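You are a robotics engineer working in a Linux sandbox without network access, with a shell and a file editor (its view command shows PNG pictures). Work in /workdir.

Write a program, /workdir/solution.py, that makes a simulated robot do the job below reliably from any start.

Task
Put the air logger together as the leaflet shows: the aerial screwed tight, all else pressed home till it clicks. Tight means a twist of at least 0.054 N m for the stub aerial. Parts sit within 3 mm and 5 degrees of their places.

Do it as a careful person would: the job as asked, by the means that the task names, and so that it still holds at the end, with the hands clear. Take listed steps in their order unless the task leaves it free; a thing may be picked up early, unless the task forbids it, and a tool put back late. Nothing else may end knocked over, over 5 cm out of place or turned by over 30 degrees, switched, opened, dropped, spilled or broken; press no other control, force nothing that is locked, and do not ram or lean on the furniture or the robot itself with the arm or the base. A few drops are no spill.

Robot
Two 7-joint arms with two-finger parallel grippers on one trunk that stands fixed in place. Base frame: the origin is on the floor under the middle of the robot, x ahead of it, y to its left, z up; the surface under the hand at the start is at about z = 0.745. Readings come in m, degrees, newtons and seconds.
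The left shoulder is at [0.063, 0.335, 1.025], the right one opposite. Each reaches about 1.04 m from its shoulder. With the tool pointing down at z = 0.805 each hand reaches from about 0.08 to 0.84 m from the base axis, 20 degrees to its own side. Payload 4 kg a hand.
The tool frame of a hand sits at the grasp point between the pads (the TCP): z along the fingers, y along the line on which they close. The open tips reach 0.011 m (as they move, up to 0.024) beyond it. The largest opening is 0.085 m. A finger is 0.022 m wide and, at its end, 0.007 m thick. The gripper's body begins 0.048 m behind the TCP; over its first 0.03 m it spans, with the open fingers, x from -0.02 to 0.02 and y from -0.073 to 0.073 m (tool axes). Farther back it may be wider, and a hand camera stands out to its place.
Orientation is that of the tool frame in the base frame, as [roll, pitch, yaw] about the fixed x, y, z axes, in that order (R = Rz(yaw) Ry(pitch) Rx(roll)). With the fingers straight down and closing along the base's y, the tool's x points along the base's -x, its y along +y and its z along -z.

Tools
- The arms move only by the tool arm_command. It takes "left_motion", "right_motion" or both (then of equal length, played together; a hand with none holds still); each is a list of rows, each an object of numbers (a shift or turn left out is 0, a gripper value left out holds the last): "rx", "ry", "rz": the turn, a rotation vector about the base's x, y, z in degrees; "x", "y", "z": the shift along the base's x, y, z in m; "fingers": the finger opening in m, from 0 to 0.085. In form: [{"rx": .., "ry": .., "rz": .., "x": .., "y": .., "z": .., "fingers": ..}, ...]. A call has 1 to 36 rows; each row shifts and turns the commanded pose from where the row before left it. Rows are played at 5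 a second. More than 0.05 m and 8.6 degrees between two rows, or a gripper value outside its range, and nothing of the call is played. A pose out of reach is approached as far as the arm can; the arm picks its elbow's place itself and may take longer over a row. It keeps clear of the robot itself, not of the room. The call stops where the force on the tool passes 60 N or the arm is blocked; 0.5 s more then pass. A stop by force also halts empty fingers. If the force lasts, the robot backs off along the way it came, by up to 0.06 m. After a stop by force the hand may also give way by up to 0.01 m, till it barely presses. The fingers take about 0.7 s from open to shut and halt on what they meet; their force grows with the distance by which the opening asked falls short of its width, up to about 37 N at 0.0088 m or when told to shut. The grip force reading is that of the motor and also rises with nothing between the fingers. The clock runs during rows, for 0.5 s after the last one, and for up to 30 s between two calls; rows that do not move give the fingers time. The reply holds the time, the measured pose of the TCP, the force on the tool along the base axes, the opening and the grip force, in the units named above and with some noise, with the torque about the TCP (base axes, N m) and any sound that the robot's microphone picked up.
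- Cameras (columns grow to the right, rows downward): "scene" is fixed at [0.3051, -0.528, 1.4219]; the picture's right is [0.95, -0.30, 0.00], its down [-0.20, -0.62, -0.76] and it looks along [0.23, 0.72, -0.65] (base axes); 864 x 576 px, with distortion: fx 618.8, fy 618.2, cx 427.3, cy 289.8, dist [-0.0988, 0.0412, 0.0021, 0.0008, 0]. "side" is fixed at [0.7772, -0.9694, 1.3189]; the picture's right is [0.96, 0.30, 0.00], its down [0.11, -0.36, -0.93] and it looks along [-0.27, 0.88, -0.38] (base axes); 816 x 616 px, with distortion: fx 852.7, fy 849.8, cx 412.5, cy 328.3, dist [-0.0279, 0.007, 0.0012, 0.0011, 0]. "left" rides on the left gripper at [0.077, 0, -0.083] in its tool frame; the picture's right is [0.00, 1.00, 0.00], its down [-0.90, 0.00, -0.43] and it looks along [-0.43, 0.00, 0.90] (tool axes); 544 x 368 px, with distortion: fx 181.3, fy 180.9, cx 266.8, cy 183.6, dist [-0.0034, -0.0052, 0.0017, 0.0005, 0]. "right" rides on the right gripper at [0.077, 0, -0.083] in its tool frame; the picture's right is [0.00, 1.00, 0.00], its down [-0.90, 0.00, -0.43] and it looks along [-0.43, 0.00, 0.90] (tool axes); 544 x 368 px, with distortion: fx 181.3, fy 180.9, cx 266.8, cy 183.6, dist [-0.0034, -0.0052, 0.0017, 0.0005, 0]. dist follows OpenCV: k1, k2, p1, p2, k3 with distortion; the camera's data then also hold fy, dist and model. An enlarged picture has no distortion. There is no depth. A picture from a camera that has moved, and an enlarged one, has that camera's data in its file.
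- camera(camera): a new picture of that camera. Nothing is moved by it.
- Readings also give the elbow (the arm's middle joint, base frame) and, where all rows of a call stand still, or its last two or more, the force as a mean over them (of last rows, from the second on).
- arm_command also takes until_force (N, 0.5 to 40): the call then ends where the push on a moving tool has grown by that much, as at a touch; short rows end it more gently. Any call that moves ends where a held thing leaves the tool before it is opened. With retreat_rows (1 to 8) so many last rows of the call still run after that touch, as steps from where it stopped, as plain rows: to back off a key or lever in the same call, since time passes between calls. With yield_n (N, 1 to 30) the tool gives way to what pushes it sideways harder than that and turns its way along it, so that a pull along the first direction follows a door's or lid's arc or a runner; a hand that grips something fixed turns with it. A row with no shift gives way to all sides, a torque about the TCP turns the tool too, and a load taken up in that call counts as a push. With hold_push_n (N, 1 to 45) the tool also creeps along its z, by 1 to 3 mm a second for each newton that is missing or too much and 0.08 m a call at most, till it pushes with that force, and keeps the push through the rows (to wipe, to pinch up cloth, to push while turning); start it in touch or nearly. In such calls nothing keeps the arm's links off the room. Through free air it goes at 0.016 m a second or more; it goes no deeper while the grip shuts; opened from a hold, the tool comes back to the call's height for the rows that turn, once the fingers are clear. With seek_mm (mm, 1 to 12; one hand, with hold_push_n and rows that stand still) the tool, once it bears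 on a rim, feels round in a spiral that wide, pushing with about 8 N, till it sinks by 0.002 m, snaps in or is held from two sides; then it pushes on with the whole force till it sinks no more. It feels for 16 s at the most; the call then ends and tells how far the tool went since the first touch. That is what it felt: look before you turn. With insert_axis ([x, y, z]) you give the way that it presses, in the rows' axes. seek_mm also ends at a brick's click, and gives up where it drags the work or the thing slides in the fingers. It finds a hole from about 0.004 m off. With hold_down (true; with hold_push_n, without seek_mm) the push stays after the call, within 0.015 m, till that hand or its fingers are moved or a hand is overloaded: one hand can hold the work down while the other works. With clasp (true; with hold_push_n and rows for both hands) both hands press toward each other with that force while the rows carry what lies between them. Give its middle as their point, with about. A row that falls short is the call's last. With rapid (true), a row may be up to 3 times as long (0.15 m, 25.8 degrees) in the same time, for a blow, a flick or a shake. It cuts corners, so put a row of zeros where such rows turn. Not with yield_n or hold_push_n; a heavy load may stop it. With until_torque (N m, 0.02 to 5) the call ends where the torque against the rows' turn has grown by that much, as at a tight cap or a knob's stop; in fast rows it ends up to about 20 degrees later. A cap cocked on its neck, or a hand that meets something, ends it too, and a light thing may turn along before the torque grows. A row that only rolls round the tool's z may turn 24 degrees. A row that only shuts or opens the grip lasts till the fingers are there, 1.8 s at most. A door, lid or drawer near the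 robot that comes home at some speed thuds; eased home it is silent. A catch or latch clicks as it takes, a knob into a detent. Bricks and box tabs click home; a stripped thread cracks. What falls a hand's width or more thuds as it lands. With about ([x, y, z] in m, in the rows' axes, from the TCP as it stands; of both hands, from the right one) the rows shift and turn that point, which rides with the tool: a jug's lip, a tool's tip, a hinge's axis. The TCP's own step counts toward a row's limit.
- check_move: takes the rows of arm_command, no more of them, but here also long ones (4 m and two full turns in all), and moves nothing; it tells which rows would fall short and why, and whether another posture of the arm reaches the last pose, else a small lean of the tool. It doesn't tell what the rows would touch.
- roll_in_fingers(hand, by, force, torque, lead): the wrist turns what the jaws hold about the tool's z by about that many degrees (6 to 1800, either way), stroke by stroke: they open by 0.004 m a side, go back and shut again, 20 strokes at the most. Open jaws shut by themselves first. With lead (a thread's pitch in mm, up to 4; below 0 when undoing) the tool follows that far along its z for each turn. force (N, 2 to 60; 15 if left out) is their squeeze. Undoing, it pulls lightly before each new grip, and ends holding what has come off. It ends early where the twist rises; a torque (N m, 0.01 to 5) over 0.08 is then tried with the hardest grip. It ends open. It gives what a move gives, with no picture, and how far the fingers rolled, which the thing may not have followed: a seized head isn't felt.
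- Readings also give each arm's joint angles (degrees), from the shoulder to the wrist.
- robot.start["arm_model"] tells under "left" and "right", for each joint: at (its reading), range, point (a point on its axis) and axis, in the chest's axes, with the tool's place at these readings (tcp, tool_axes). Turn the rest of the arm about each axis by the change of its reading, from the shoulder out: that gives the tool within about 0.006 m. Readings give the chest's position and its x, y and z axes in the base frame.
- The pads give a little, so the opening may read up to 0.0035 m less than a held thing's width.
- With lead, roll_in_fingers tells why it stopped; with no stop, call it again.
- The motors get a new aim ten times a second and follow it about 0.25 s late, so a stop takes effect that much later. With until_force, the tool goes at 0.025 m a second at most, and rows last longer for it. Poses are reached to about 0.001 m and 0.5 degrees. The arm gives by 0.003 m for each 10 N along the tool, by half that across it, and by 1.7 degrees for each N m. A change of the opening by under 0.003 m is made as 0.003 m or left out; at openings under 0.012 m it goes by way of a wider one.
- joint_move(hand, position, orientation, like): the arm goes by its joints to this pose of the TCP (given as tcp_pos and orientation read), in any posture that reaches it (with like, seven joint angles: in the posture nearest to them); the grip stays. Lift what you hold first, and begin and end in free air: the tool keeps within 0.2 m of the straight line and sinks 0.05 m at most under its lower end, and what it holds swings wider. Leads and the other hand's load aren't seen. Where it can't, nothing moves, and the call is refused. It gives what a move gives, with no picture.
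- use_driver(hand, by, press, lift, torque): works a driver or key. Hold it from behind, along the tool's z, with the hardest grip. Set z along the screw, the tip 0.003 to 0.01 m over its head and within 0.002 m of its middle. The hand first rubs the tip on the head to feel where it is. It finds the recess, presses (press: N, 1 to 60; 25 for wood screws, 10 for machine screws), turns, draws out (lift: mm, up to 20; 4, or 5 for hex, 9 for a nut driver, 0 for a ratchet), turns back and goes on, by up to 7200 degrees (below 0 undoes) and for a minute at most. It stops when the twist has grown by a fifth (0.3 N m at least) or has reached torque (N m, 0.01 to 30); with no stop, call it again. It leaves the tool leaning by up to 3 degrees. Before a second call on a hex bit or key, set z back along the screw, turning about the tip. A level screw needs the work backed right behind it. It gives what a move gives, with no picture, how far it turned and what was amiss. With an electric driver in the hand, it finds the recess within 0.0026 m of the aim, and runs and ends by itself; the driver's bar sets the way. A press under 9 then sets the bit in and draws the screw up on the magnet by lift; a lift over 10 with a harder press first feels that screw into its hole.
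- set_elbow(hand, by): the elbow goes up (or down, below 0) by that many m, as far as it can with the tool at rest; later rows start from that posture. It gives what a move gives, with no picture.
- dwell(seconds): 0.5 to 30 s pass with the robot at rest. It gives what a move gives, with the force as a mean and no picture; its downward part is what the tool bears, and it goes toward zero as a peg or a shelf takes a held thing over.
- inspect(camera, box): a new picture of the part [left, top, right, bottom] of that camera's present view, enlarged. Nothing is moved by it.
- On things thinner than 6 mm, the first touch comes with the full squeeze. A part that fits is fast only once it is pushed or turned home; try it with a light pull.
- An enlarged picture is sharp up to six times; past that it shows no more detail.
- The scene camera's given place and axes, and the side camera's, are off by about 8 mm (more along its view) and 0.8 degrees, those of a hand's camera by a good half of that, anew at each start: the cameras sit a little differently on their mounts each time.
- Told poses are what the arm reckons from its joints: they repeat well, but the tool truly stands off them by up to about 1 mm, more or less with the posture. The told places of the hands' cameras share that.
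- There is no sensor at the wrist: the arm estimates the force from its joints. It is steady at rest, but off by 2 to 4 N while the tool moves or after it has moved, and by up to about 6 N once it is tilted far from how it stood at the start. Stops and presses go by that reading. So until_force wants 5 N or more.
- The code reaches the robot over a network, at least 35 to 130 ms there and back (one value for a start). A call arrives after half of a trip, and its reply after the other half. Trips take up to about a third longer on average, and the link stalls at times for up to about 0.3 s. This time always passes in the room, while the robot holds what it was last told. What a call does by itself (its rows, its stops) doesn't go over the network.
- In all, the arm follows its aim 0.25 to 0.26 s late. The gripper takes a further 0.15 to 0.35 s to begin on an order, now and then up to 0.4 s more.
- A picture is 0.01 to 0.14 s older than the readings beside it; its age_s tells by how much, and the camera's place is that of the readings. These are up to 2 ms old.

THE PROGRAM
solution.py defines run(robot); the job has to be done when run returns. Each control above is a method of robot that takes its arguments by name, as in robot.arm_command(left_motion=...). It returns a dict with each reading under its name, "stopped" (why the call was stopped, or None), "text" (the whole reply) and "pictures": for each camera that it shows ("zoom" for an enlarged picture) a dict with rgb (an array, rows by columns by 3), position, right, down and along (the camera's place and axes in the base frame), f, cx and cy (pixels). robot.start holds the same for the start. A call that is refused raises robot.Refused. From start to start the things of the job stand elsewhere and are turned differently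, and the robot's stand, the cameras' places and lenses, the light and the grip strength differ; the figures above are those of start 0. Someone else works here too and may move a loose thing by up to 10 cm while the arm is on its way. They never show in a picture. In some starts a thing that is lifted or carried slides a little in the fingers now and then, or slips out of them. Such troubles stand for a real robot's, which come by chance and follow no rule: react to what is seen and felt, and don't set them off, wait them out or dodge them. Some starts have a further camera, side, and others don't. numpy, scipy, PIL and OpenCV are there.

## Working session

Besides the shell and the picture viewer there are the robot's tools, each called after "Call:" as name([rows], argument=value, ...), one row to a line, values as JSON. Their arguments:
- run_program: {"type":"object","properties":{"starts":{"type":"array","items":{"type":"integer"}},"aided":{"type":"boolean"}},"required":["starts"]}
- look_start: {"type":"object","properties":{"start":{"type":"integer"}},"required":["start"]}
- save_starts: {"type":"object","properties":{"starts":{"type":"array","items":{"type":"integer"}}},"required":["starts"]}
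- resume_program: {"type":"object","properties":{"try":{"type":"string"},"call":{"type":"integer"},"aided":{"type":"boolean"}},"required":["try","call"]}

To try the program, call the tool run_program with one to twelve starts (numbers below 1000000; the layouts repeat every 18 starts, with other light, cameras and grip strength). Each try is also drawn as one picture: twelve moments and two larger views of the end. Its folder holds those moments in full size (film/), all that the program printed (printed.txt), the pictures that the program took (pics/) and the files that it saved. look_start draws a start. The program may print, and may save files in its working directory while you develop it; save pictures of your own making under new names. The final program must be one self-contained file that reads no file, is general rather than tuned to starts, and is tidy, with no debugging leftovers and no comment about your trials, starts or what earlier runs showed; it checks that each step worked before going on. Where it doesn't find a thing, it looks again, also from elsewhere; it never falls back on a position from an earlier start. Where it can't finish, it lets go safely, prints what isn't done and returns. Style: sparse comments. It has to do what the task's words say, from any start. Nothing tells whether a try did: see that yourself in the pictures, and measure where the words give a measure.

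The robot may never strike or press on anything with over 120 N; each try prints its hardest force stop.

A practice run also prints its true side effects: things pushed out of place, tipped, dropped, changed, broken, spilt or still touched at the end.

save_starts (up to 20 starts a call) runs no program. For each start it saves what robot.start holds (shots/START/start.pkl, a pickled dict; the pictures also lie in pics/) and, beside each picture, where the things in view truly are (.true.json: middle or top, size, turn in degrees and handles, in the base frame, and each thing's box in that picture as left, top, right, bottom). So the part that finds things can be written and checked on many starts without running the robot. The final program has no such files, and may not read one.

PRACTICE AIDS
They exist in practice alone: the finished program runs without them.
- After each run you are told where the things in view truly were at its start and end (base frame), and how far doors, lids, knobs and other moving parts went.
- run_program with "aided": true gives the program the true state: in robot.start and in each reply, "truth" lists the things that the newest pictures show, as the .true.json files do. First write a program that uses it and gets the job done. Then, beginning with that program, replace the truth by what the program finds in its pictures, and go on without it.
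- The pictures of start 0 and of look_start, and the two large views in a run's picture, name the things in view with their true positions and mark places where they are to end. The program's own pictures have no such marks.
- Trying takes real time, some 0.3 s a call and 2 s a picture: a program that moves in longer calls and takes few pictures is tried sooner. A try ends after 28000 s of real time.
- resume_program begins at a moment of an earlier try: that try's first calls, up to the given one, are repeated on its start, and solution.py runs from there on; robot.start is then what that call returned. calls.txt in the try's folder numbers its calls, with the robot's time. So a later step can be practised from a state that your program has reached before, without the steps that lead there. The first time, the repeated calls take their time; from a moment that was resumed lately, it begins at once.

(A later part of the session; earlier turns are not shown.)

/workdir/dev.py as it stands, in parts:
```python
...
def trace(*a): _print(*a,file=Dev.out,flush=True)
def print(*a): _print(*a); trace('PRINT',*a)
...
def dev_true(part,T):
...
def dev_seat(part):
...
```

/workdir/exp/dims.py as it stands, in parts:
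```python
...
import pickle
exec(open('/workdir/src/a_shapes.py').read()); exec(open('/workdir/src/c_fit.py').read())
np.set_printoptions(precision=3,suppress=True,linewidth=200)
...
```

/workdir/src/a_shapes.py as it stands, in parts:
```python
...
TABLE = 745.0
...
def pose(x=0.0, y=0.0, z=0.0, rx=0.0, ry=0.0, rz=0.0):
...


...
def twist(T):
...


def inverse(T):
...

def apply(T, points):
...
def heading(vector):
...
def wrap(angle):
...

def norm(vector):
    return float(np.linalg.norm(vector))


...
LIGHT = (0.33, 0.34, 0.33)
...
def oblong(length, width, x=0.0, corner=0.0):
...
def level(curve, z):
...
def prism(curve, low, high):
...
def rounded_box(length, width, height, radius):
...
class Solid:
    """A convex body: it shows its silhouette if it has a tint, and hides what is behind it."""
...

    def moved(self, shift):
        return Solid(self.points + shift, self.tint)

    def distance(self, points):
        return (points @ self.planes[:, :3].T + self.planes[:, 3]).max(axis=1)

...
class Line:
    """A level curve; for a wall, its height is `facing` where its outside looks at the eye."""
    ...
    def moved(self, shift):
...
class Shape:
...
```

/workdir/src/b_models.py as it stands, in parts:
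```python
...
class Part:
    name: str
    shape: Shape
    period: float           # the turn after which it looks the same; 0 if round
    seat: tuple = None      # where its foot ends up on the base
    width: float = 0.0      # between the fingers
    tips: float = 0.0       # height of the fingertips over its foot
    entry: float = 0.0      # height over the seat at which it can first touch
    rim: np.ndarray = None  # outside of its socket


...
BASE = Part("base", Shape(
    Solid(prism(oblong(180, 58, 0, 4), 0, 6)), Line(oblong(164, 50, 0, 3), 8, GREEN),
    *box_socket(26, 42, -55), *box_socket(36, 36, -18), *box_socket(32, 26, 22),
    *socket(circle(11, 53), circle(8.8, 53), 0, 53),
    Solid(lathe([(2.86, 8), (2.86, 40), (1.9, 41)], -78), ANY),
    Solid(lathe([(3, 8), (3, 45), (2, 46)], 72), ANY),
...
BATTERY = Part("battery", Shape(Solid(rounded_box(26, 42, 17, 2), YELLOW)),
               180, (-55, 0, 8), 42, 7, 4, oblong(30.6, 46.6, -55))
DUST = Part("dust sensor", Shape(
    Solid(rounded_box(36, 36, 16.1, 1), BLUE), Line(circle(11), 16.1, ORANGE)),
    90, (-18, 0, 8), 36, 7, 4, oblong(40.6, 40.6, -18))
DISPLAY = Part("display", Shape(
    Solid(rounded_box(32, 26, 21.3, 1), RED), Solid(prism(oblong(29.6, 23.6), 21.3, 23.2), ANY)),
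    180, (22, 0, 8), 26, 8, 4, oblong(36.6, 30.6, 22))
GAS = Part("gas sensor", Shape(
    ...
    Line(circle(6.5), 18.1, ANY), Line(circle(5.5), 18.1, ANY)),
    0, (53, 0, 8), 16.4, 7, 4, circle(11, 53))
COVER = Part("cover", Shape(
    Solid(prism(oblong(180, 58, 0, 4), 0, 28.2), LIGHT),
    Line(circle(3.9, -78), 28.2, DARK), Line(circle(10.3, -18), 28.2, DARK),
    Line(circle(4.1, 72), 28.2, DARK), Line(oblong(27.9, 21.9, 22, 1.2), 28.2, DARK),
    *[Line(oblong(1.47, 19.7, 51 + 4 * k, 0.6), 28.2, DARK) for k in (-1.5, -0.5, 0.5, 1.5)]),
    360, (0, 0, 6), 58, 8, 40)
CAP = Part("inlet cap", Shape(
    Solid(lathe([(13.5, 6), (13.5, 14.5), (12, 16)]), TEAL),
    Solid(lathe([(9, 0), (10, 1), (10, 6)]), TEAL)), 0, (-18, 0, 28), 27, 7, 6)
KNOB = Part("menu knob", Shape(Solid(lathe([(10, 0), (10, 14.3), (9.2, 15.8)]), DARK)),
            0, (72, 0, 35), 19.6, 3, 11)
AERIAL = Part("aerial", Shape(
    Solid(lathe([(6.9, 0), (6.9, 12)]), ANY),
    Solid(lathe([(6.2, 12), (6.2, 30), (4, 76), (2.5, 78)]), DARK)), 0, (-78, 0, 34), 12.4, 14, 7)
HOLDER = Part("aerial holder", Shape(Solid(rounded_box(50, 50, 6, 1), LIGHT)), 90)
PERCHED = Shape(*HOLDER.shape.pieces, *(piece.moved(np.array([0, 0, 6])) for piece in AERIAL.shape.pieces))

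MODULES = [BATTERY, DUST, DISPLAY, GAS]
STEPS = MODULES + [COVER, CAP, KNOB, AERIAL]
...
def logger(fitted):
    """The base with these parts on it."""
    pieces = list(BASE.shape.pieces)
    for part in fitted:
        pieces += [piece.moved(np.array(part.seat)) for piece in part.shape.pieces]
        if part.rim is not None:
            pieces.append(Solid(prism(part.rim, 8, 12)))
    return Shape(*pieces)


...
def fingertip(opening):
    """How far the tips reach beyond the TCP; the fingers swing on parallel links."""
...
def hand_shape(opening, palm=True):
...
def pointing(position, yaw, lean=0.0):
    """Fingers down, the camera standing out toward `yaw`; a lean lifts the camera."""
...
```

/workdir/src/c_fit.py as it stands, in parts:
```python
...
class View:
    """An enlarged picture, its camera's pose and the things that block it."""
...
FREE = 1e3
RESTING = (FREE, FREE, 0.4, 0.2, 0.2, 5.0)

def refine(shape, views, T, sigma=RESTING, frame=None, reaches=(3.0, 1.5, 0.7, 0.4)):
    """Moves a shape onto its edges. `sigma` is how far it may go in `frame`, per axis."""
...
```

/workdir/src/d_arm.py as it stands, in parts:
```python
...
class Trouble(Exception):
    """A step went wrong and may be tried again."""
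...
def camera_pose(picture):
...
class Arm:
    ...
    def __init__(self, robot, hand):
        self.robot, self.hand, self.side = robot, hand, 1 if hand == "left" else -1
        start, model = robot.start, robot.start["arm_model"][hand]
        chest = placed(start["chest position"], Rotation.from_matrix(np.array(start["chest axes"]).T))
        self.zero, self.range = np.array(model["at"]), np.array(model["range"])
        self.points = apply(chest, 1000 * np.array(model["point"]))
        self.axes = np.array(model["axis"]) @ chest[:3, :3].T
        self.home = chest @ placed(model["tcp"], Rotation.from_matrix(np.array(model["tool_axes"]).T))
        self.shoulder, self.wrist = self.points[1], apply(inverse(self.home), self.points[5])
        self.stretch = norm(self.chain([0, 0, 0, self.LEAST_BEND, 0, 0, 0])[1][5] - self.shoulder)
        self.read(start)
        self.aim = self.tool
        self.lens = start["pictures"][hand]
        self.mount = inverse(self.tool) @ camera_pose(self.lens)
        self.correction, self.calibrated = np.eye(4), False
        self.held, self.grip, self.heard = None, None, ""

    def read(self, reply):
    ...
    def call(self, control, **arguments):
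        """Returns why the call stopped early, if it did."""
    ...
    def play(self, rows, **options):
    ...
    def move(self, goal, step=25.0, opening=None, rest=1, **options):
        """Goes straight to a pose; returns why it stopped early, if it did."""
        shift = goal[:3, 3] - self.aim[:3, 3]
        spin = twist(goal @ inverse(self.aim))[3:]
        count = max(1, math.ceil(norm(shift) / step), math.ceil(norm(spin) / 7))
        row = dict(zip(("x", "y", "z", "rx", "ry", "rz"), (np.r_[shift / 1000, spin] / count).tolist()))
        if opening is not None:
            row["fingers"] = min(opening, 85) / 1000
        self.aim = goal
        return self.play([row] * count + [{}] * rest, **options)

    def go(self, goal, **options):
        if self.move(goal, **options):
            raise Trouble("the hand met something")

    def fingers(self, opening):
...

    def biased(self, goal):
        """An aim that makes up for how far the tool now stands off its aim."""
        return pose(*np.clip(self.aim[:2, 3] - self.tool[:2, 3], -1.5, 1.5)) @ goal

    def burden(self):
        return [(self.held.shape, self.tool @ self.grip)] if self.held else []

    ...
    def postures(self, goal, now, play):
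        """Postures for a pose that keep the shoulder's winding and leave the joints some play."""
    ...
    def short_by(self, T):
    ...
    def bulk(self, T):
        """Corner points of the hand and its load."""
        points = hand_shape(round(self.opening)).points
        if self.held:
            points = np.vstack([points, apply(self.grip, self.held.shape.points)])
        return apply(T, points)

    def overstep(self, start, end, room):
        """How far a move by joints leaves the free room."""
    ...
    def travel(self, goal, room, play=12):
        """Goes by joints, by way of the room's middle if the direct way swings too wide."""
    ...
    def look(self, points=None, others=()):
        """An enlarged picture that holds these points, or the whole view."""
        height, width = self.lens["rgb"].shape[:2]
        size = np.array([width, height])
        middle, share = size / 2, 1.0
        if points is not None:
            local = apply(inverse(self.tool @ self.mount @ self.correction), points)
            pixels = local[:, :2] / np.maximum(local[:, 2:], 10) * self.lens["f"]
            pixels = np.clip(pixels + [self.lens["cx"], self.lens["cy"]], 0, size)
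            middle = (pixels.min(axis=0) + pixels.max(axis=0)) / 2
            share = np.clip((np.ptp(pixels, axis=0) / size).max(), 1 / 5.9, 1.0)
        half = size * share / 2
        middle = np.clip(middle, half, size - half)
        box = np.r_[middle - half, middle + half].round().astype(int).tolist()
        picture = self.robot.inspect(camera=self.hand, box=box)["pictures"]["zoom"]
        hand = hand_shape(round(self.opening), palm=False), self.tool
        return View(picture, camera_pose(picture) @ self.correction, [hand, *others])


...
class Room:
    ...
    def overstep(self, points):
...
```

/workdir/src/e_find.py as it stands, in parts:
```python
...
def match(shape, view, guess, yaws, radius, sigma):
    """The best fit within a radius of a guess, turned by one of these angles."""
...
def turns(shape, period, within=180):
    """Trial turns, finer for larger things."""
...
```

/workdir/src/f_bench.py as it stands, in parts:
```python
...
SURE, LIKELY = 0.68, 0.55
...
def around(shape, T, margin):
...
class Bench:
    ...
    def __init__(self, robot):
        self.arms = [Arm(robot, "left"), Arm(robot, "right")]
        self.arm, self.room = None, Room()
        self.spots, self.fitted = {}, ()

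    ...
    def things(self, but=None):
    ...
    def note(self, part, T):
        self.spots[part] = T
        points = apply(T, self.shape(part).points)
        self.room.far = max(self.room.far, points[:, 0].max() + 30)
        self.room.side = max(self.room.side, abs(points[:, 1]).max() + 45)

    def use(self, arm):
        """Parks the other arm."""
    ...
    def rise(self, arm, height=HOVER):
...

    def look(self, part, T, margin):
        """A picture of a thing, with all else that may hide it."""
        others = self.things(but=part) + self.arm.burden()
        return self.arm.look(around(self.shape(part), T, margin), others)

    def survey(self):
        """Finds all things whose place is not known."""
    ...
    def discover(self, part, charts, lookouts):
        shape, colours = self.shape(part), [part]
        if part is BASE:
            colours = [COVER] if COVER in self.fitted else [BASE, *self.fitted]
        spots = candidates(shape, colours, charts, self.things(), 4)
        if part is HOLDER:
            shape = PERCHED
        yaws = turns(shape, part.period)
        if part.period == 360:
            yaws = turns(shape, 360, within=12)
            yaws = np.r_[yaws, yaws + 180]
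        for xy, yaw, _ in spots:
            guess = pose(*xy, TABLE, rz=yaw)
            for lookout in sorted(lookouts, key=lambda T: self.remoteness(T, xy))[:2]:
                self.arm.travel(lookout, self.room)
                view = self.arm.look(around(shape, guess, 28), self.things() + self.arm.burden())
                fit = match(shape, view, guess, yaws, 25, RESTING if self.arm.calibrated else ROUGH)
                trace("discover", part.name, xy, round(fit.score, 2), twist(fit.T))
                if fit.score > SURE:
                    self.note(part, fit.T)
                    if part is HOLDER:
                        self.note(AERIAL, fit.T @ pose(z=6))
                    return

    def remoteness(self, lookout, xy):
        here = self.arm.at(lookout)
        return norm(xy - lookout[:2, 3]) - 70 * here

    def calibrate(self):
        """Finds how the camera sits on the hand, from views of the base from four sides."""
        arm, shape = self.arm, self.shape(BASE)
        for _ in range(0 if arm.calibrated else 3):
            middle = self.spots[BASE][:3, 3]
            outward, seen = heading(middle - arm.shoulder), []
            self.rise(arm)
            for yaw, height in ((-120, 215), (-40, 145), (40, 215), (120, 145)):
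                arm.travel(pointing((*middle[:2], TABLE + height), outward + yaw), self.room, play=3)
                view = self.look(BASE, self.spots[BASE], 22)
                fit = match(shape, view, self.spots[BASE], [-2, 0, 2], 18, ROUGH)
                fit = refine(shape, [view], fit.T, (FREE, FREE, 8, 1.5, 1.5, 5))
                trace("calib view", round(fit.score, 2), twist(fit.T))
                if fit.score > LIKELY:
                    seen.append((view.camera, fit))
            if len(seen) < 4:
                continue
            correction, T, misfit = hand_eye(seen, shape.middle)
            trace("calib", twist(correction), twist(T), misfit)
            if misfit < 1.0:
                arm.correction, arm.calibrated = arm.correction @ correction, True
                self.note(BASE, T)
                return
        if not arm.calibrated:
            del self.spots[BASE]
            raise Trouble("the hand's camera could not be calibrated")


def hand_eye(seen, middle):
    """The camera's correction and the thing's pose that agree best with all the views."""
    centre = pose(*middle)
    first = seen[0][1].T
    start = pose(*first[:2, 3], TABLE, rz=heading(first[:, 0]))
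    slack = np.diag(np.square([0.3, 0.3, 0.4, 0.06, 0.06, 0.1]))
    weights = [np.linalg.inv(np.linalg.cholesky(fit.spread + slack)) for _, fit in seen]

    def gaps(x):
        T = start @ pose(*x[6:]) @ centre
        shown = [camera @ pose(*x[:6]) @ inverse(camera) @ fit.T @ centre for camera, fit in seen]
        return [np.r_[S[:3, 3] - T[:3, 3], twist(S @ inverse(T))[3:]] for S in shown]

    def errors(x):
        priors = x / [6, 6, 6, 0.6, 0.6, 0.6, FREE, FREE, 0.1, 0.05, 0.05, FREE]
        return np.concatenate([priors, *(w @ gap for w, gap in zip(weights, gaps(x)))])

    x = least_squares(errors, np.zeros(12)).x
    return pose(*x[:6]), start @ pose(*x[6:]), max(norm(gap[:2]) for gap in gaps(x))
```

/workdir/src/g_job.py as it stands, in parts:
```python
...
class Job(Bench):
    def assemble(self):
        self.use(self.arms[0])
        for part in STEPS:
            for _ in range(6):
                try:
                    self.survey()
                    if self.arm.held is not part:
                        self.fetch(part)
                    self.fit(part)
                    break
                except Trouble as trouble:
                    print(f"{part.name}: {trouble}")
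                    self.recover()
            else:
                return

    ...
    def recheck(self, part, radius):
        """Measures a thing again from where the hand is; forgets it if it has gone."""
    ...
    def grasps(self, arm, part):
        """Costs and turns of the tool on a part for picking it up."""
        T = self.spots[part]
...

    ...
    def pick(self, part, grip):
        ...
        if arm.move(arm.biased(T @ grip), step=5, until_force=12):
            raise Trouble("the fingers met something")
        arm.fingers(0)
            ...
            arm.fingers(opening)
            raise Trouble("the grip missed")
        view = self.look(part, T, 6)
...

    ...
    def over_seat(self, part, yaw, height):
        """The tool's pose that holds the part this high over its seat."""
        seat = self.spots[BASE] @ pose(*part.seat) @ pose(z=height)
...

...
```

View /workdir/pics/m.png

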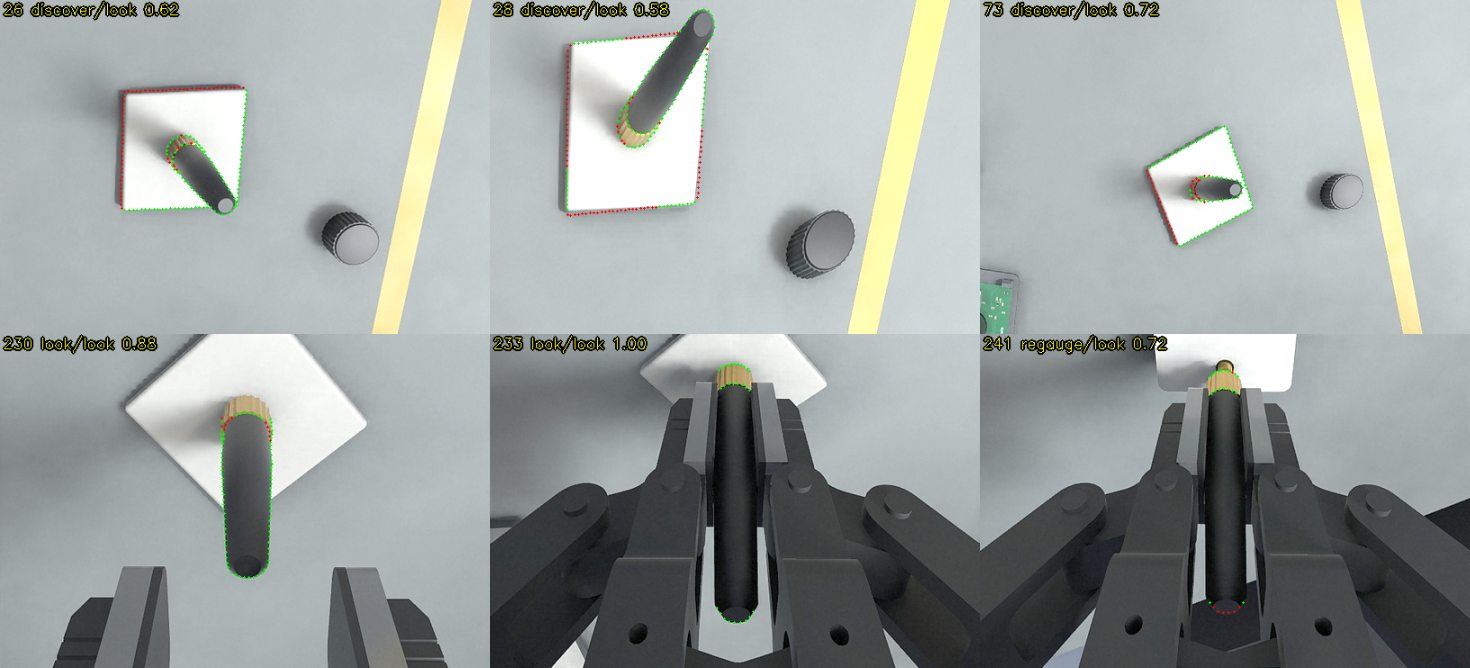

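```bash
cd /workdir; grep -h -o "stopped in row[^']*left the tool[^']*" -r runs/007_start0/printed.txt | head -2; python - <<'E'
p='/workdir/src/b_models.py'; s=open(p).read()
s=s.replace('''    entry: float = 0.0      # height over the seat at which it can first touch
''','''    entry: float = 0.0      # height over the seat at which it can first touch
    inside: float = 0.0     # height over the seat below which it has surely entered
''')
s=s.replace("180, (-55, 0, 8), 42, 7, 4, oblong","180, (-55, 0, 8), 42, 7, 4, 3, oblong")
s=s.replace("90, (-18, 0, 8), 36, 7, 4, oblong","90, (-18, 0, 8), 36, 7, 4, 3, oblong")
s=s.replace("180, (22, 0, 8), 26, 8, 4, oblong","180, (22, 0, 8), 26, 8, 4, 3, oblong")
s=s.replace("0, (53, 0, 8), 16.4, 7, 4, circle","0, (53, 0, 8), 16.4, 7, 4, 3, circle")
s=s.replace("360, (0, 0, 6), 58, 8, 40)","360, (0, 0, 6), 58, 8, 40, 4.5)")
s=s.replace("0, (-18, 0, 28), 27, 7, 6)","0, (-18, 0, 28), 27, 7.5, 6, 4.3)")
s=s.replace("0, (72, 0, 35), 19.6, 3, 11)","0, (72, 0, 35), 19.6, 4, 11, 6)")
s=s.replace("""DARK)), 0, (-78, 0, 34), 12.4, 14, 7)""","""DARK)),
    0, (-78, 0, 35), 12.4, 14, 6, 5)""")
s=s.replace("""HOLDER = Part("aerial holder", Shape(Solid(rounded_box(50, 50, 6, 1), LIGHT)), 90)
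PERCHED = Shape(*HOLDER.shape.pieces, *(piece.moved(np.array([0, 0, 6])) for piece in AERIAL.shape.pieces))""","""HOLDER = Part("aerial holder", Shape(
    Solid(prism(oblong(50, 50), 0, 5)), Line(oblong(49.4, 49.4, 0, 1), 5.7, LIGHT)), 90)
PERCHED = Shape(*HOLDER.shape.pieces, *AERIAL.shape.moved((0, 0, 6)))""")
s=s.replace("pieces += [piece.moved(np.array(part.seat)) for piece in part.shape.pieces]","pieces += part.shape.moved(part.seat)")
open(p,'w').write(s)
p='/workdir/src/a_shapes.py'; s=open(p).read()
s=s.replace('''    def distance(self, points):
        return np.min(''','''    def moved(self, shift):
        return [piece.moved(np.array(shift)) for piece in self.pieces]

    def distance(self, points):
        return np.min(''')
s=s.replace('''def norm(vector):''','''def resting(T, height=0.0):
    """The level pose on the bench under this one."""
    return pose(*T[:2, 3], TABLE + height, rz=heading(T[:, 0]))


def norm(vector):''')
open(p,'w').write(s)
p='/workdir/src/c_fit.py'; s=open(p).read()
s=s.replace("RESTING = (FREE, FREE, 0.4, 0.2, 0.2, 5.0)","RESTING = (FREE, FREE, 0.005, 0.005, 0.005, 5.0)")
open(p,'w').write(s)
p='/workdir/src/d_arm.py'; s=open(p).read()
s=s.replace("self.held, self.grip, self.heard","self.held, self.hold, self.heard").replace("apply(self.grip,","apply(self.hold,").replace("self.tool @ self.grip","self.tool @ self.hold")
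s=s.replace("""        self.aim = goal
        return self.play([row] * count + [{}] * rest, **options)
""","""        start, self.aim = self.aim, goal
        stopped = self.play([row] * count + [{}] * rest, **options)
        if stopped and "row's line" in stopped:
            along = shift / norm(shift)
            self.aim = pose(*along * (along @ (self.tool - start)[:3, 3])) @ start
        return stopped
""")
s=s.replace('''    def biased(self, goal):
        """An aim that makes up for how far the tool now stands off its aim."""
        return pose(*np.clip(self.aim[:2, 3] - self.tool[:2, 3], -1.5, 1.5)) @ goal
''','''    def settle(self, goal):
        """Goes to a pose and trims away what the joints leave of the sideways error."""
        self.go(goal, step=12)
        for _ in range(3):
            error = (goal - self.tool)[:2, 3]
            if norm(error) < 0.35:
                break
            self.go(pose(*0.8 * np.clip(error, -1, 1)) @ self.aim)

    def lower(self, depth, force, step=3.0):
        """Goes straight down; True if the push grew by that force on the way."""
        return bool(self.move(pose(z=-depth) @ self.aim, step, until_force=force))
''')
s=s.replace("""        hand = hand_shape(round(self.opening), palm=False), self.tool
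        return View(picture, camera_pose(picture) @ self.correction, [hand, *others])
""","""        self.tool = camera_pose(picture) @ inverse(self.mount)
        hand = hand_shape(round(self.opening), palm=False), self.tool
        return View(picture, camera_pose(picture) @ self.correction, [hand, *others, *burden()])
""".replace(", *burden()",""))
open(p,'w').write(s)
p='/workdir/src/f_bench.py'; s=open(p).read()
s=s.replace("""                if fit.score > SURE:
                    self.note(part, fit.T)
                    if part is HOLDER:
                        self.note(AERIAL, fit.T @ pose(z=6))
                    return
""","""                if fit.score > SURE:
                    self.note(part, fit.T)
                    if part is HOLDER:
                        self.note(AERIAL, fit.T @ pose(z=6))
                    return
                if fit.score < 0.45:
                    break
""")
s=s.replace("""    first = seen[0][1].T
    start = pose(*first[:2, 3], TABLE, rz=heading(first[:, 0]))
""","""    start = resting(seen[0][1].T)
""")
s=s.replace("""        self.room.far = max(""","""        self.ground.append(T[:2, 3])
        self.room.far = max(""").replace("self.spots, self.fitted = {}, ()","self.spots, self.fitted, self.ground = {}, (), []")
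s=s.replace('''    def remoteness(''','''    def recheck(self, part, radius, others=()):
        """Measures a thing again from where the hand is; forgets it if it has gone."""
        T, shape = self.spots[part], self.shape(part)
        view = self.look(part, T, radius + 4, others)
        fit = refine(shape, [view], T)
        if fit.score < SURE + 0.1 or norm((fit.T - T)[:3, 3]) > 2:
            other = match(shape, view, T, turns(shape, part.period, 12), radius, RESTING)
            fit = max(fit, other, key=lambda fit: fit.score)
        trace("recheck", part.name, round(fit.score, 2), twist(fit.T), twist(inverse(T) @ fit.T)[[0, 1, 5]], dev_true(part, fit.T))
        if fit.score < LIKELY:
            del self.spots[part]
            raise Trouble(f"the {part.name} is not where it was")
        self.note(part, fit.T)
        return fit.T

    def remoteness(''')
s=s.replace('''    def look(self, part, T, margin):
        """A picture of a thing, with all else that may hide it."""
        others = self.things(but=part) + self.arm.burden()
''','''    def look(self, part, T, margin, others=()):
        """A picture of a thing, with all else that may hide it."""
        others = [*self.things(but=part), *self.arm.burden(), *others]
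''')
s=s.replace("self.note(BASE, T)\n                return","self.note(BASE, resting(T))\n                return")
open(p,'w').write(s)
E
cat > src/g_hands.py <<'E'
# ---------------------------------------------------------------- picking up and putting down

GAP = 14.0
STILL = (0.02, 0.3, 0.02, 0.02, 0.02, 0.1)
SUNK = (0.02, 0.3, 5.0, 0.02, 0.02, 0.1)
SWUNG = (3.0, 0.3, 5.0, 0.02, 8.0, 0.1)


def grip_on(part, yaw, lean=0.0):
    """The tool's pose on a standing part."""
    tips = max(part.tips, 2 + 11 * math.sin(math.radians(abs(lean))))
    return pointing((0, 0, tips), yaw, lean) @ pose(z=-fingertip(part.width))


class Hands(Bench):
    def awkwardness(self, arm, T, opening, but, play=12):
        """How badly the hand fits in at a pose; None if the arm can't take it."""
        if arm.short_by(T) > -6 or next(arm.postures(T, arm.joints, play), None) is None:
            return None
        hand, cost = hand_shape(round(opening)), 0.0
        for shape, place in self.things(but):
            if norm((place - T)[:2, 3]) < 160 + shape.radius:
                clearance = hand.distance(apply(inverse(T) @ place, shape.skin)).min()
                cost += max(0.0, 12 - clearance) ** 2
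        return cost + max(0.0, self.room.overstep(apply(T, hand.points)))

    def grasps(self, arm, part, lean=0.0):
        """Costs and turns of the tool on a part for picking it up."""
        T = self.spots[part]
        outward = heading(T[:3, 3] - arm.shoulder)
        for yaw in range(0, 360, min(part.period, 180) or 15):
            tool = T @ grip_on(part, yaw, lean)
            cost = self.awkwardness(arm, tool, part.width + GAP, part)
            if cost is not None:
                yield cost + abs(wrap(heading(tool[:, 0]) - outward)) / 30, yaw

    def pick(self, arm, part, grip, width):
        self.use(arm)
        self.calibrate()
        self.rise(arm)
        standoff = part.shape.high[2] - part.tips + 12
        arm.travel(self.spots[part] @ grip @ pose(z=-max(120, standoff + 40)), self.room)
        arm.go(self.recheck(part, 15) @ grip @ pose(z=-standoff), opening=width + GAP)
        T = self.recheck(part, 6)
        if arm.move(T @ grip, step=5, until_force=12):
            raise Trouble("the fingers met something")
        arm.fingers(0)
        if abs(arm.opening - width) > 2.5:
            arm.fingers(width + GAP)
            raise Trouble("the grip missed")
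        view = self.look(part, T, 6)
        local = inverse(arm.tool) @ T
        centred = arm.tool @ pose(y=-apply(local, part.shape.middle)[1]) @ local
        fit = refine(part.shape, [view], centred)
        arm.held, arm.hold = part, inverse(arm.tool) @ fit.T
        trace("grip", round(fit.score, 2), twist(grip @ arm.hold), dev_true(part, fit.T))
        del self.spots[part]
        arm.go(pose(z=20) @ arm.aim, step=8, rest=0)
        self.rise(arm, arm.tool[2, 3] + self.room.top + 15 - arm.bulk(arm.tool)[:, 2].min())

    def regauge(self):
        """Measures how the part now sits in the fingers."""
        arm, shape = self.arm, self.arm.held.shape
        view = arm.look(around(shape, arm.tool @ arm.hold, 12))
        pads = pose(z=fingertip(round(arm.opening)) - 5)
        frame, hold = arm.tool @ pads, inverse(pads) @ arm.hold
        fits = [(refine(shape, [view], frame @ hold, sigma, frame), bonus)
                for sigma, bonus in ((STILL, 0.12), (SUNK, 0.06), (SWUNG, 0.0))]
        if max(fit.score for fit, _ in fits) < 0.75:
            fits += [(refine(shape, [view], frame @ pose(z=sunk, ry=swung) @ hold, SWUNG, frame), -0.04)
                     for sunk in (0, 4, 8) for swung in (-20, -10, 0, 10, 20)]
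        fit = max(fits, key=lambda pair: pair[0].score + pair[1])[0]
        trace("regauge", *[(round(f.score, 2), twist(inverse(frame) @ f.T @ inverse(hold))[[0, 1, 2, 4]].round(2).tolist()) for f in [f for f, _ in fits[:3]] + [fit]], dev_true(arm.held, fit.T))
        arm.hold = inverse(arm.tool) @ fit.T
        return fit.score

    def free_spots(self, part):
        """Clear places among the things, where both arms reach; the best first."""
        hull = ConvexHull(self.ground)
        spots = GRID[::10, ::10, :2].reshape(-1, 2)
        spots = spots[(spots @ hull.equations[:, :2].T + hull.equations[:, 2]).max(axis=1) < 0]
        points = level(spots, TABLE + 3)
        clear = np.min([shape.distance(apply(inverse(T), points)) for shape, T in self.things()], axis=0)
        reach = np.max([np.linalg.norm(spots - arm.shoulder[:2], axis=1) for arm in self.arms], axis=0)
        cost = np.maximum(part.shape.radius + 55 - clear, 0) + np.maximum(reach - 600, 0)
        return spots[np.argsort(cost + reach / 50)]

    def put_down(self, stance=np.eye(4)):
        """Sets the held part on a clear spot of the bench."""
        arm, part, options = self.arm, self.arm.held, []
        for rank, xy in enumerate(self.free_spots(part)[:6]):
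            for yaw in range(0, 360, 30):
                T = pose(*xy, TABLE, rz=yaw) @ stance
                cost = self.awkwardness(arm, T @ inverse(arm.hold), arm.opening + GAP, None)
                if cost is not None:
                    skin = apply(T, part.shape.skin)
                    clear = min(shape.distance(apply(inverse(place), skin)).min()
                                for shape, place in self.things())
                    options.append((cost + rank + max(0.0, 30 - clear) ** 2, T))
        if not options:
            raise Trouble("no clear spot to put it down")
        T = min(options, key=lambda option: option[0])[1]
        self.rise(arm)
        arm.travel(pose(z=110) @ T @ inverse(arm.hold), self.room)
        arm.go(pose(z=12) @ T @ inverse(arm.hold))
        arm.lower(22, 7)
        self.let_go()
        self.note(part, T)

    def let_go(self, gap=GAP, back=40):
        arm = self.arm
        arm.held = None
        arm.fingers(arm.opening + gap)
        arm.go(arm.aim @ pose(z=-back), step=15)

    def bring_closer(self, part):
        """Moves a part that the fitting arm can't reach, with the hand leaning out if need be."""
        for lean in (0, 20, 35, 50):
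            for arm in self.arms:
                cost, yaw = min(self.grasps(arm, part, lean), default=(None, None))
                if cost is not None:
                    trace("closer", arm.hand, lean, yaw, cost)
                    self.pick(arm, part, grip_on(part, yaw, lean), part.width)
                    return self.put_down()
        raise Trouble("it is out of reach")
E
cat > src/h_job.py <<'E'
# ---------------------------------------------------------------- the job

NUDGES = [(0, 0), (0, 0), (0.8, 0), (-0.8, 0), (0, 0.8), (0, -0.8), (1.4, 0), (-1.4, 0)]
STROKE = 144
THREAD_TURNS, PITCH = 4, 1.0
TWIST = 0.07


class Job(Hands):
    def assemble(self):
        self.use(self.arms[0])
        for part in STEPS:
            for _ in range(8):
                try:
                    self.survey()
                    self.fetch(part)
                    self.fit(part)
                    break
                except Trouble as trouble:
                    print(f"{part.name}: {trouble}")
                    self.recover()
            else:
                return

    def recover(self):
        self.rise(self.arm)

    def seat(self, part):
        return self.spots[BASE] @ pose(*part.seat)

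    def seatings(self, arm, part, yaws=(0, 180)):
        """Costs and turns of the tool on the base for fitting a part; best with the base in view."""
        sweep = (0, STROKE / 2, STROKE) if part is AERIAL else (0,)
        for yaw in range(0, 360, 20) if part is AERIAL else yaws:
            costs = [self.awkwardness(arm, self.seat(part) @ grip_on(part, yaw - turned),
                                      part.width + GAP, BASE) for turned in sweep]
            if part is AERIAL and None not in costs:
                joints = next(arm.postures(self.seat(part) @ grip_on(part, yaw - STROKE), arm.joints, 12))
                costs.append(None if joints[6] - STROKE < arm.range[6, 0] else 0)
            if None not in costs:
                yield max(costs) + 20 * np.sign(part.seat[0]) * math.cos(math.radians(yaw)), yaw

    def fetch(self, part):
        for _ in range(3):
            if self.arm.held is part:
                return
            for arm in sorted(self.arms, key=lambda arm: arm is not self.arm):
                plans = [(cost + later, yaw) for cost, yaw in self.grasps(arm, part) for later, _
                         in self.seatings(arm, part, [yaw])] if part is COVER else \
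                    list(self.grasps(arm, part)) if any(self.seatings(arm, part)) else []
                if plans:
                    trace("plan", arm.hand, min(plans))
                    return self.pick(arm, part, grip_on(part, min(plans)[1]), part.width)
            self.bring_closer(part)
        raise Trouble("no arm reaches both it and its place")

    def over_seat(self, part, yaw, height):
        """The tool's pose that holds the part this high over its seat."""
        grip = inverse(self.arm.hold)
        spin = wrap(yaw - heading(grip[:, 0]))
        if part.period:
            spin = part.period * round(spin / part.period)
        return self.seat(part) @ pose(z=height, rz=spin) @ grip

    def offset(self, part):
        """Where the held part is, seen from its seat."""
        return (inverse(self.seat(part)) @ self.arm.tool @ self.arm.hold)[:3, 3]

    def fit(self, part):
        arm = self.arm
        yaws = [180 * round(heading(inverse(arm.hold)[:, 0]) / 180)] if part is COVER else (0, 180)
        _, yaw = min(self.seatings(arm, part, yaws), default=(None, None))
        if yaw is None:
            self.put_down()
            raise Trouble("its place is out of this hand's reach")
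        above = self.over_seat(part, yaw, max(self.room.top + 15 - TABLE - part.seat[2], 70))
        if part is COVER:
            above = min((above @ pose(y=side) for side in (-85, 85)),
                        key=lambda T: arm.short_by(T) + self.room.overstep(arm.bulk(T)))
        if part is AERIAL:
            arm.travel(above @ pose(rz=STROKE), self.room)
            self.roll(-STROKE)
        else:
            arm.travel(above, self.room)
        self.recheck(BASE, 15)
        self.regauge()
        arm.heard = ""
        self.land(part, yaw)
        if part is AERIAL:
            self.screw(yaw)
        else:
            arm.lower(24, 28, step=2)
            trace("pushed", self.offset(part), arm.heard)
            self.let_go(8)
        self.confirm(part)

    def land(self, part, yaw):
        """Lowers the part till it bears, again and a little aside while it meets a rim."""
        arm = self.arm
        for nudge in NUDGES:
            arm.go(self.over_seat(part, yaw, part.entry + (25 if part is COVER else 7)))
            if part is not COVER:
                self.recheck(BASE, 5)
            self.regauge()
            arm.settle(self.over_seat(part, yaw, part.entry + 2) @ pose(*nudge))
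            trace("before", self.offset(part))
            arm.lower(part.entry + 12, 7)
            trace("touch", self.offset(part))
            if self.offset(part)[2] < part.inside:
                return
        raise Trouble("it does not enter its place")

    def roll(self, angle):
        """Turns the tool quickly about its own axis."""
        arm, count = self.arm, math.ceil(abs(angle) / 24)
        row = dict(zip(("rx", "ry", "rz"), (arm.aim[:3, 2] * angle / count).tolist()))
        arm.aim = arm.aim @ pose(rz=angle)
        if arm.play([row] * count + [{}]):
            raise Trouble("the hand met something")

    def stroke(self, angle):
        """Turns the aerial, pressing so that the logger stays put; when tight, the pads slip."""
        arm = self.arm
        arm.fingers(AERIAL.width - 4.4)
        arm.go(pose(z=-6) @ arm.aim, rest=0)
        arm.go(arm.aim @ pose(rz=angle), rest=0)
        arm.go(pose(z=6) @ arm.aim)
        arm.held = None
        arm.fingers(AERIAL.width + 9)

    def screw(self, yaw):
        arm, turned = self.arm, 0
        while turned < 360 * (THREAD_TURNS + 2):
            if turned > 360 * THREAD_TURNS:
                stopped = arm.call("roll_in_fingers", hand=arm.hand, by=12, force=30, torque=TWIST, lead=PITCH)
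                trace("roll", stopped)
                if stopped and "twist" in stopped:
                    arm.go(self.seat(AERIAL) @ grip_on(AERIAL, yaw - 30))
                    self.stroke(24)
                    arm.go(pose(z=75) @ arm.aim)
                    return
                arm.go(self.seat(AERIAL) @ grip_on(AERIAL, yaw))
            self.stroke(STROKE)
            turned += STROKE
            self.roll(-STROKE)
            height = max(0.0, PITCH * (THREAD_TURNS - turned / 360))
            arm.go(self.seat(AERIAL) @ pose(z=height) @ grip_on(AERIAL, yaw))
            trace("stroke", turned, arm.joints, dev_seat(AERIAL))
        raise Trouble("it does not come tight")

    def confirm(self, part):
        arm = self.arm
        self.recheck(BASE, 8, [(part.shape, self.seat(part))] if part is not COVER else []) if part is not COVER else None
        self.fitted += (part,)
        self.recheck(BASE, 6)
        T = self.seat(part)
        view = arm.look(around(part.shape, T, 6))
        fit = refine(part.shape, [view], T, (0.02, 0.02, 3, 0.02, 0.02, 0.02), T)
        trace("DONE", part.name, arm.heard, round(fit.score, 2), "height", (inverse(T) @ fit.T)[2, 3], dev_seat(part))


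def run(robot):
    job = Job(robot)
    job.assemble()
E
rm src/g_job.py; sed -i 's/ex={k:v for k,v in r.items() if v and not k.startswith((.left_.,.right_.,.chest.,.stopped.))/ex={k:v for k,v in r.items() if v and not k.startswith(("left_","right_","chest","stopped","left joints","right joints"))/' dev.py; python build.py
```

```text
stopped in row 20 (left hand): the held thing left the tool; the commanded pose is now the measured one
1368 lines
```

Call:
run_program(starts=[0,1,2], aided=true)

```text
start 0: the program ran to its end; ended at 582 s after 367 calls; force stops 0; side effects: none; picture: runs/018_start0/film.png
truly, at the start (base frame, m): logger base middle [0.548, 0.219, 0.768], turned -149.0 degrees; battery pack middle [0.348, 0.227, 0.753], turned -1.0 degrees; dust sensor middle [0.485, 0.378, 0.753], turned -11.0 degrees; display module middle [0.374, 0.337, 0.757], turned -75.0 degrees; gas sensor middle [0.687, 0.233, 0.754], turned -111.0 degrees; logger cover middle [0.473, 0.002, 0.759], turned -68.0 degrees; inlet cap middle [0.524, -0.174, 0.753], turned -155.0 degrees; menu knob middle [0.349, -0.064, 0.753], turned -173.0 degrees; stub aerial middle [0.677, 0.012, 0.79], turned 80.0 degrees; air logger leaflet middle [0.844, 0.129, 0.878], turned -84.0 degrees; aerial holder middle [0.677, 0.012, 0.752], turned -100.0 degrees
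truly, at the end (base frame, m): logger base middle [0.545, 0.221, 0.768], turned -152.0 degrees; battery pack middle [0.593, 0.247, 0.761], turned -152.0 degrees; dust sensor middle [0.56, 0.23, 0.761], turned -151.0 degrees; display module middle [0.525, 0.211, 0.764], turned 29.0 degrees; gas sensor middle [0.498, 0.196, 0.762], turned -75.0 degrees; logger cover middle [0.545, 0.221, 0.765], turned -152.0 degrees; inlet cap middle [0.56, 0.23, 0.782], turned 101.0 degrees; menu knob middle [0.481, 0.187, 0.788], turned -49.0 degrees; stub aerial middle [0.613, 0.258, 0.819], turned -88.0 degrees; air logger leaflet middle [0.844, 0.129, 0.878], turned -84.0 degrees; aerial holder middle [0.677, 0.012, 0.752], turned -100.0 degrees; steel thumb nut middle [0.545, -0.408, 0.849], turned -90.0 degrees; fan guard middle [0.545, -0.45, 0.839], turned -90.0 degrees; steel thumb nut middle [0.545, -0.492, 0.849], turned -90.0 degrees; dust filter middle [0.545, -0.45, 0.831], turned -90.0 degrees; fan shroud middle [0.545, -0.45, 0.822], turned -90.0 degrees
display: the display is not where it was
menu knob: it slipped out of the fingers
real 810 cpu 38 pictures 114

start 1: the program ran to its end; ended at 532 s after 332 calls; force stops 0; side effects: none; picture: runs/018_start1/film.png
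truly, at the start (base frame, m): logger base middle [0.43, 0.078, 0.768], turned 90.0 degrees; battery pack middle [0.525, 0.015, 0.753], turned 81.0 degrees; dust sensor middle [0.369, 0.373, 0.753], turned -59.0 degrees; display module middle [0.486, 0.284, 0.757], turned -75.0 degrees; gas sensor middle [0.417, 0.283, 0.754], turned -120.0 degrees; logger cover middle [0.292, 0.1, 0.759], turned 6.0 degrees; inlet cap middle [0.3, -0.07, 0.753], turned -20.0 degrees; menu knob middle [0.286, -0.019, 0.753], turned 177.0 degrees; stub aerial middle [0.564, -0.05, 0.79], turned 111.0 degrees; aerial holder middle [0.564, -0.05, 0.752], turned -69.0 degrees
truly, at the end (base frame, m): logger base middle [0.431, 0.08, 0.768], turned 88.0 degrees; battery pack middle [0.43, 0.025, 0.761], turned 88.0 degrees; dust sensor middle [0.431, 0.062, 0.761], turned -1.0 degrees; display module middle [0.432, 0.102, 0.764], turned -92.0 degrees; gas sensor middle [0.433, 0.133, 0.762], turned 152.0 degrees; logger cover middle [0.431, 0.08, 0.765], turned 88.0 degrees; inlet cap middle [0.431, 0.062, 0.782], turned 139.0 degrees; menu knob middle [0.433, 0.152, 0.788], turned 144.0 degrees; stub aerial middle [0.429, 0.002, 0.819], turned -124.0 degrees; aerial holder middle [0.564, -0.05, 0.752], turned -69.0 degrees; steel thumb nut middle [0.445, -0.458, 0.849], turned -90.0 degrees; fan guard middle [0.445, -0.5, 0.839], turned -90.0 degrees; air logger leaflet middle [0.746, 0.068, 0.878], turned -96.0 degrees; dust filter middle [0.445, -0.5, 0.831], turned -90.0 degrees; steel thumb nut middle [0.445, -0.542, 0.849], turned -90.0 degrees; fan shroud middle [0.445, -0.5, 0.822], turned -90.0 degrees
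battery: the battery is not where it was
real 728 cpu 31 pictures 102

start 2: the program ran to its end; ended at 606 s after 556 calls; force stops 0; side effects: aq screen is still touched; picture: runs/018_start2/film.png
truly, at the start (base frame, m): logger base middle [0.614, 0.249, 0.768], turned 84.0 degrees; battery pack middle [0.403, 0.361, 0.753], turned -115.0 degrees; dust sensor middle [0.471, 0.423, 0.753], turned 71.0 degrees; display module middle [0.546, 0.096, 0.757], turned -138.0 degrees; gas sensor middle [0.46, 0.074, 0.754], turned 53.0 degrees; logger cover middle [0.424, 0.232, 0.759], turned -169.0 degrees; inlet cap middle [0.508, -0.008, 0.753], turned -168.0 degrees; menu knob middle [0.445, 0.126, 0.753], turned -166.0 degrees; stub aerial middle [0.578, -0.01, 0.79], turned 59.0 degrees; aerial holder middle [0.578, -0.01, 0.752], turned -121.0 degrees; air logger leaflet middle [0.803, 0.13, 0.878], turned -96.0 degrees; steel thumb nut middle [0.495, -0.458, 0.849], turned -90.0 degrees; fan guard middle [0.495, -0.5, 0.839], turned -90.0 degrees; dust filter middle [0.495, -0.5, 0.831], turned -90.0 degrees
truly, at the end (base frame, m): logger base middle [0.614, 0.248, 0.768], turned 83.0 degrees; battery pack middle [0.607, 0.194, 0.761], turned -97.0 degrees; dust sensor middle [0.612, 0.23, 0.761], turned 173.0 degrees; display module middle [0.617, 0.272, 0.871], turned 83.0 degrees; gas sensor middle [0.46, 0.074, 0.754], turned 53.0 degrees; logger cover middle [0.424, 0.232, 0.759], turned -169.0 degrees; inlet cap middle [0.508, -0.008, 0.753], turned -168.0 degrees; menu knob middle [0.445, 0.126, 0.753], turned -166.0 degrees; stub aerial middle [0.578, -0.01, 0.79], turned 59.0 degrees; air logger leaflet middle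 [0.803, 0.13, 0.878], turned -96.0 degrees; aerial holder middle [0.578, -0.01, 0.752], turned -121.0 degrees; dust filter middle [0.495, -0.5, 0.831], turned -90.0 degrees; fan shroud middle [0.495, -0.5, 0.822], turned -90.0 degrees; new fan middle [0.495, -0.5, 0.807], turned -90.0 degrees; file server middle [0.495, -0.5, 0.797], turned -90.0 degrees; clogged fan middle [0.385, -0.67, 0.755], turned -90.0 degrees
dust sensor: the base is not where it was
display: it does not enter its place
display: it does not enter its place
display: it does not enter its place
display: it does not enter its place
display: it does not enter its place
display: it does not enter its place
display: it does not enter its place
display: it does not enter its place
real 1044 cpu 120 pictures 192
```

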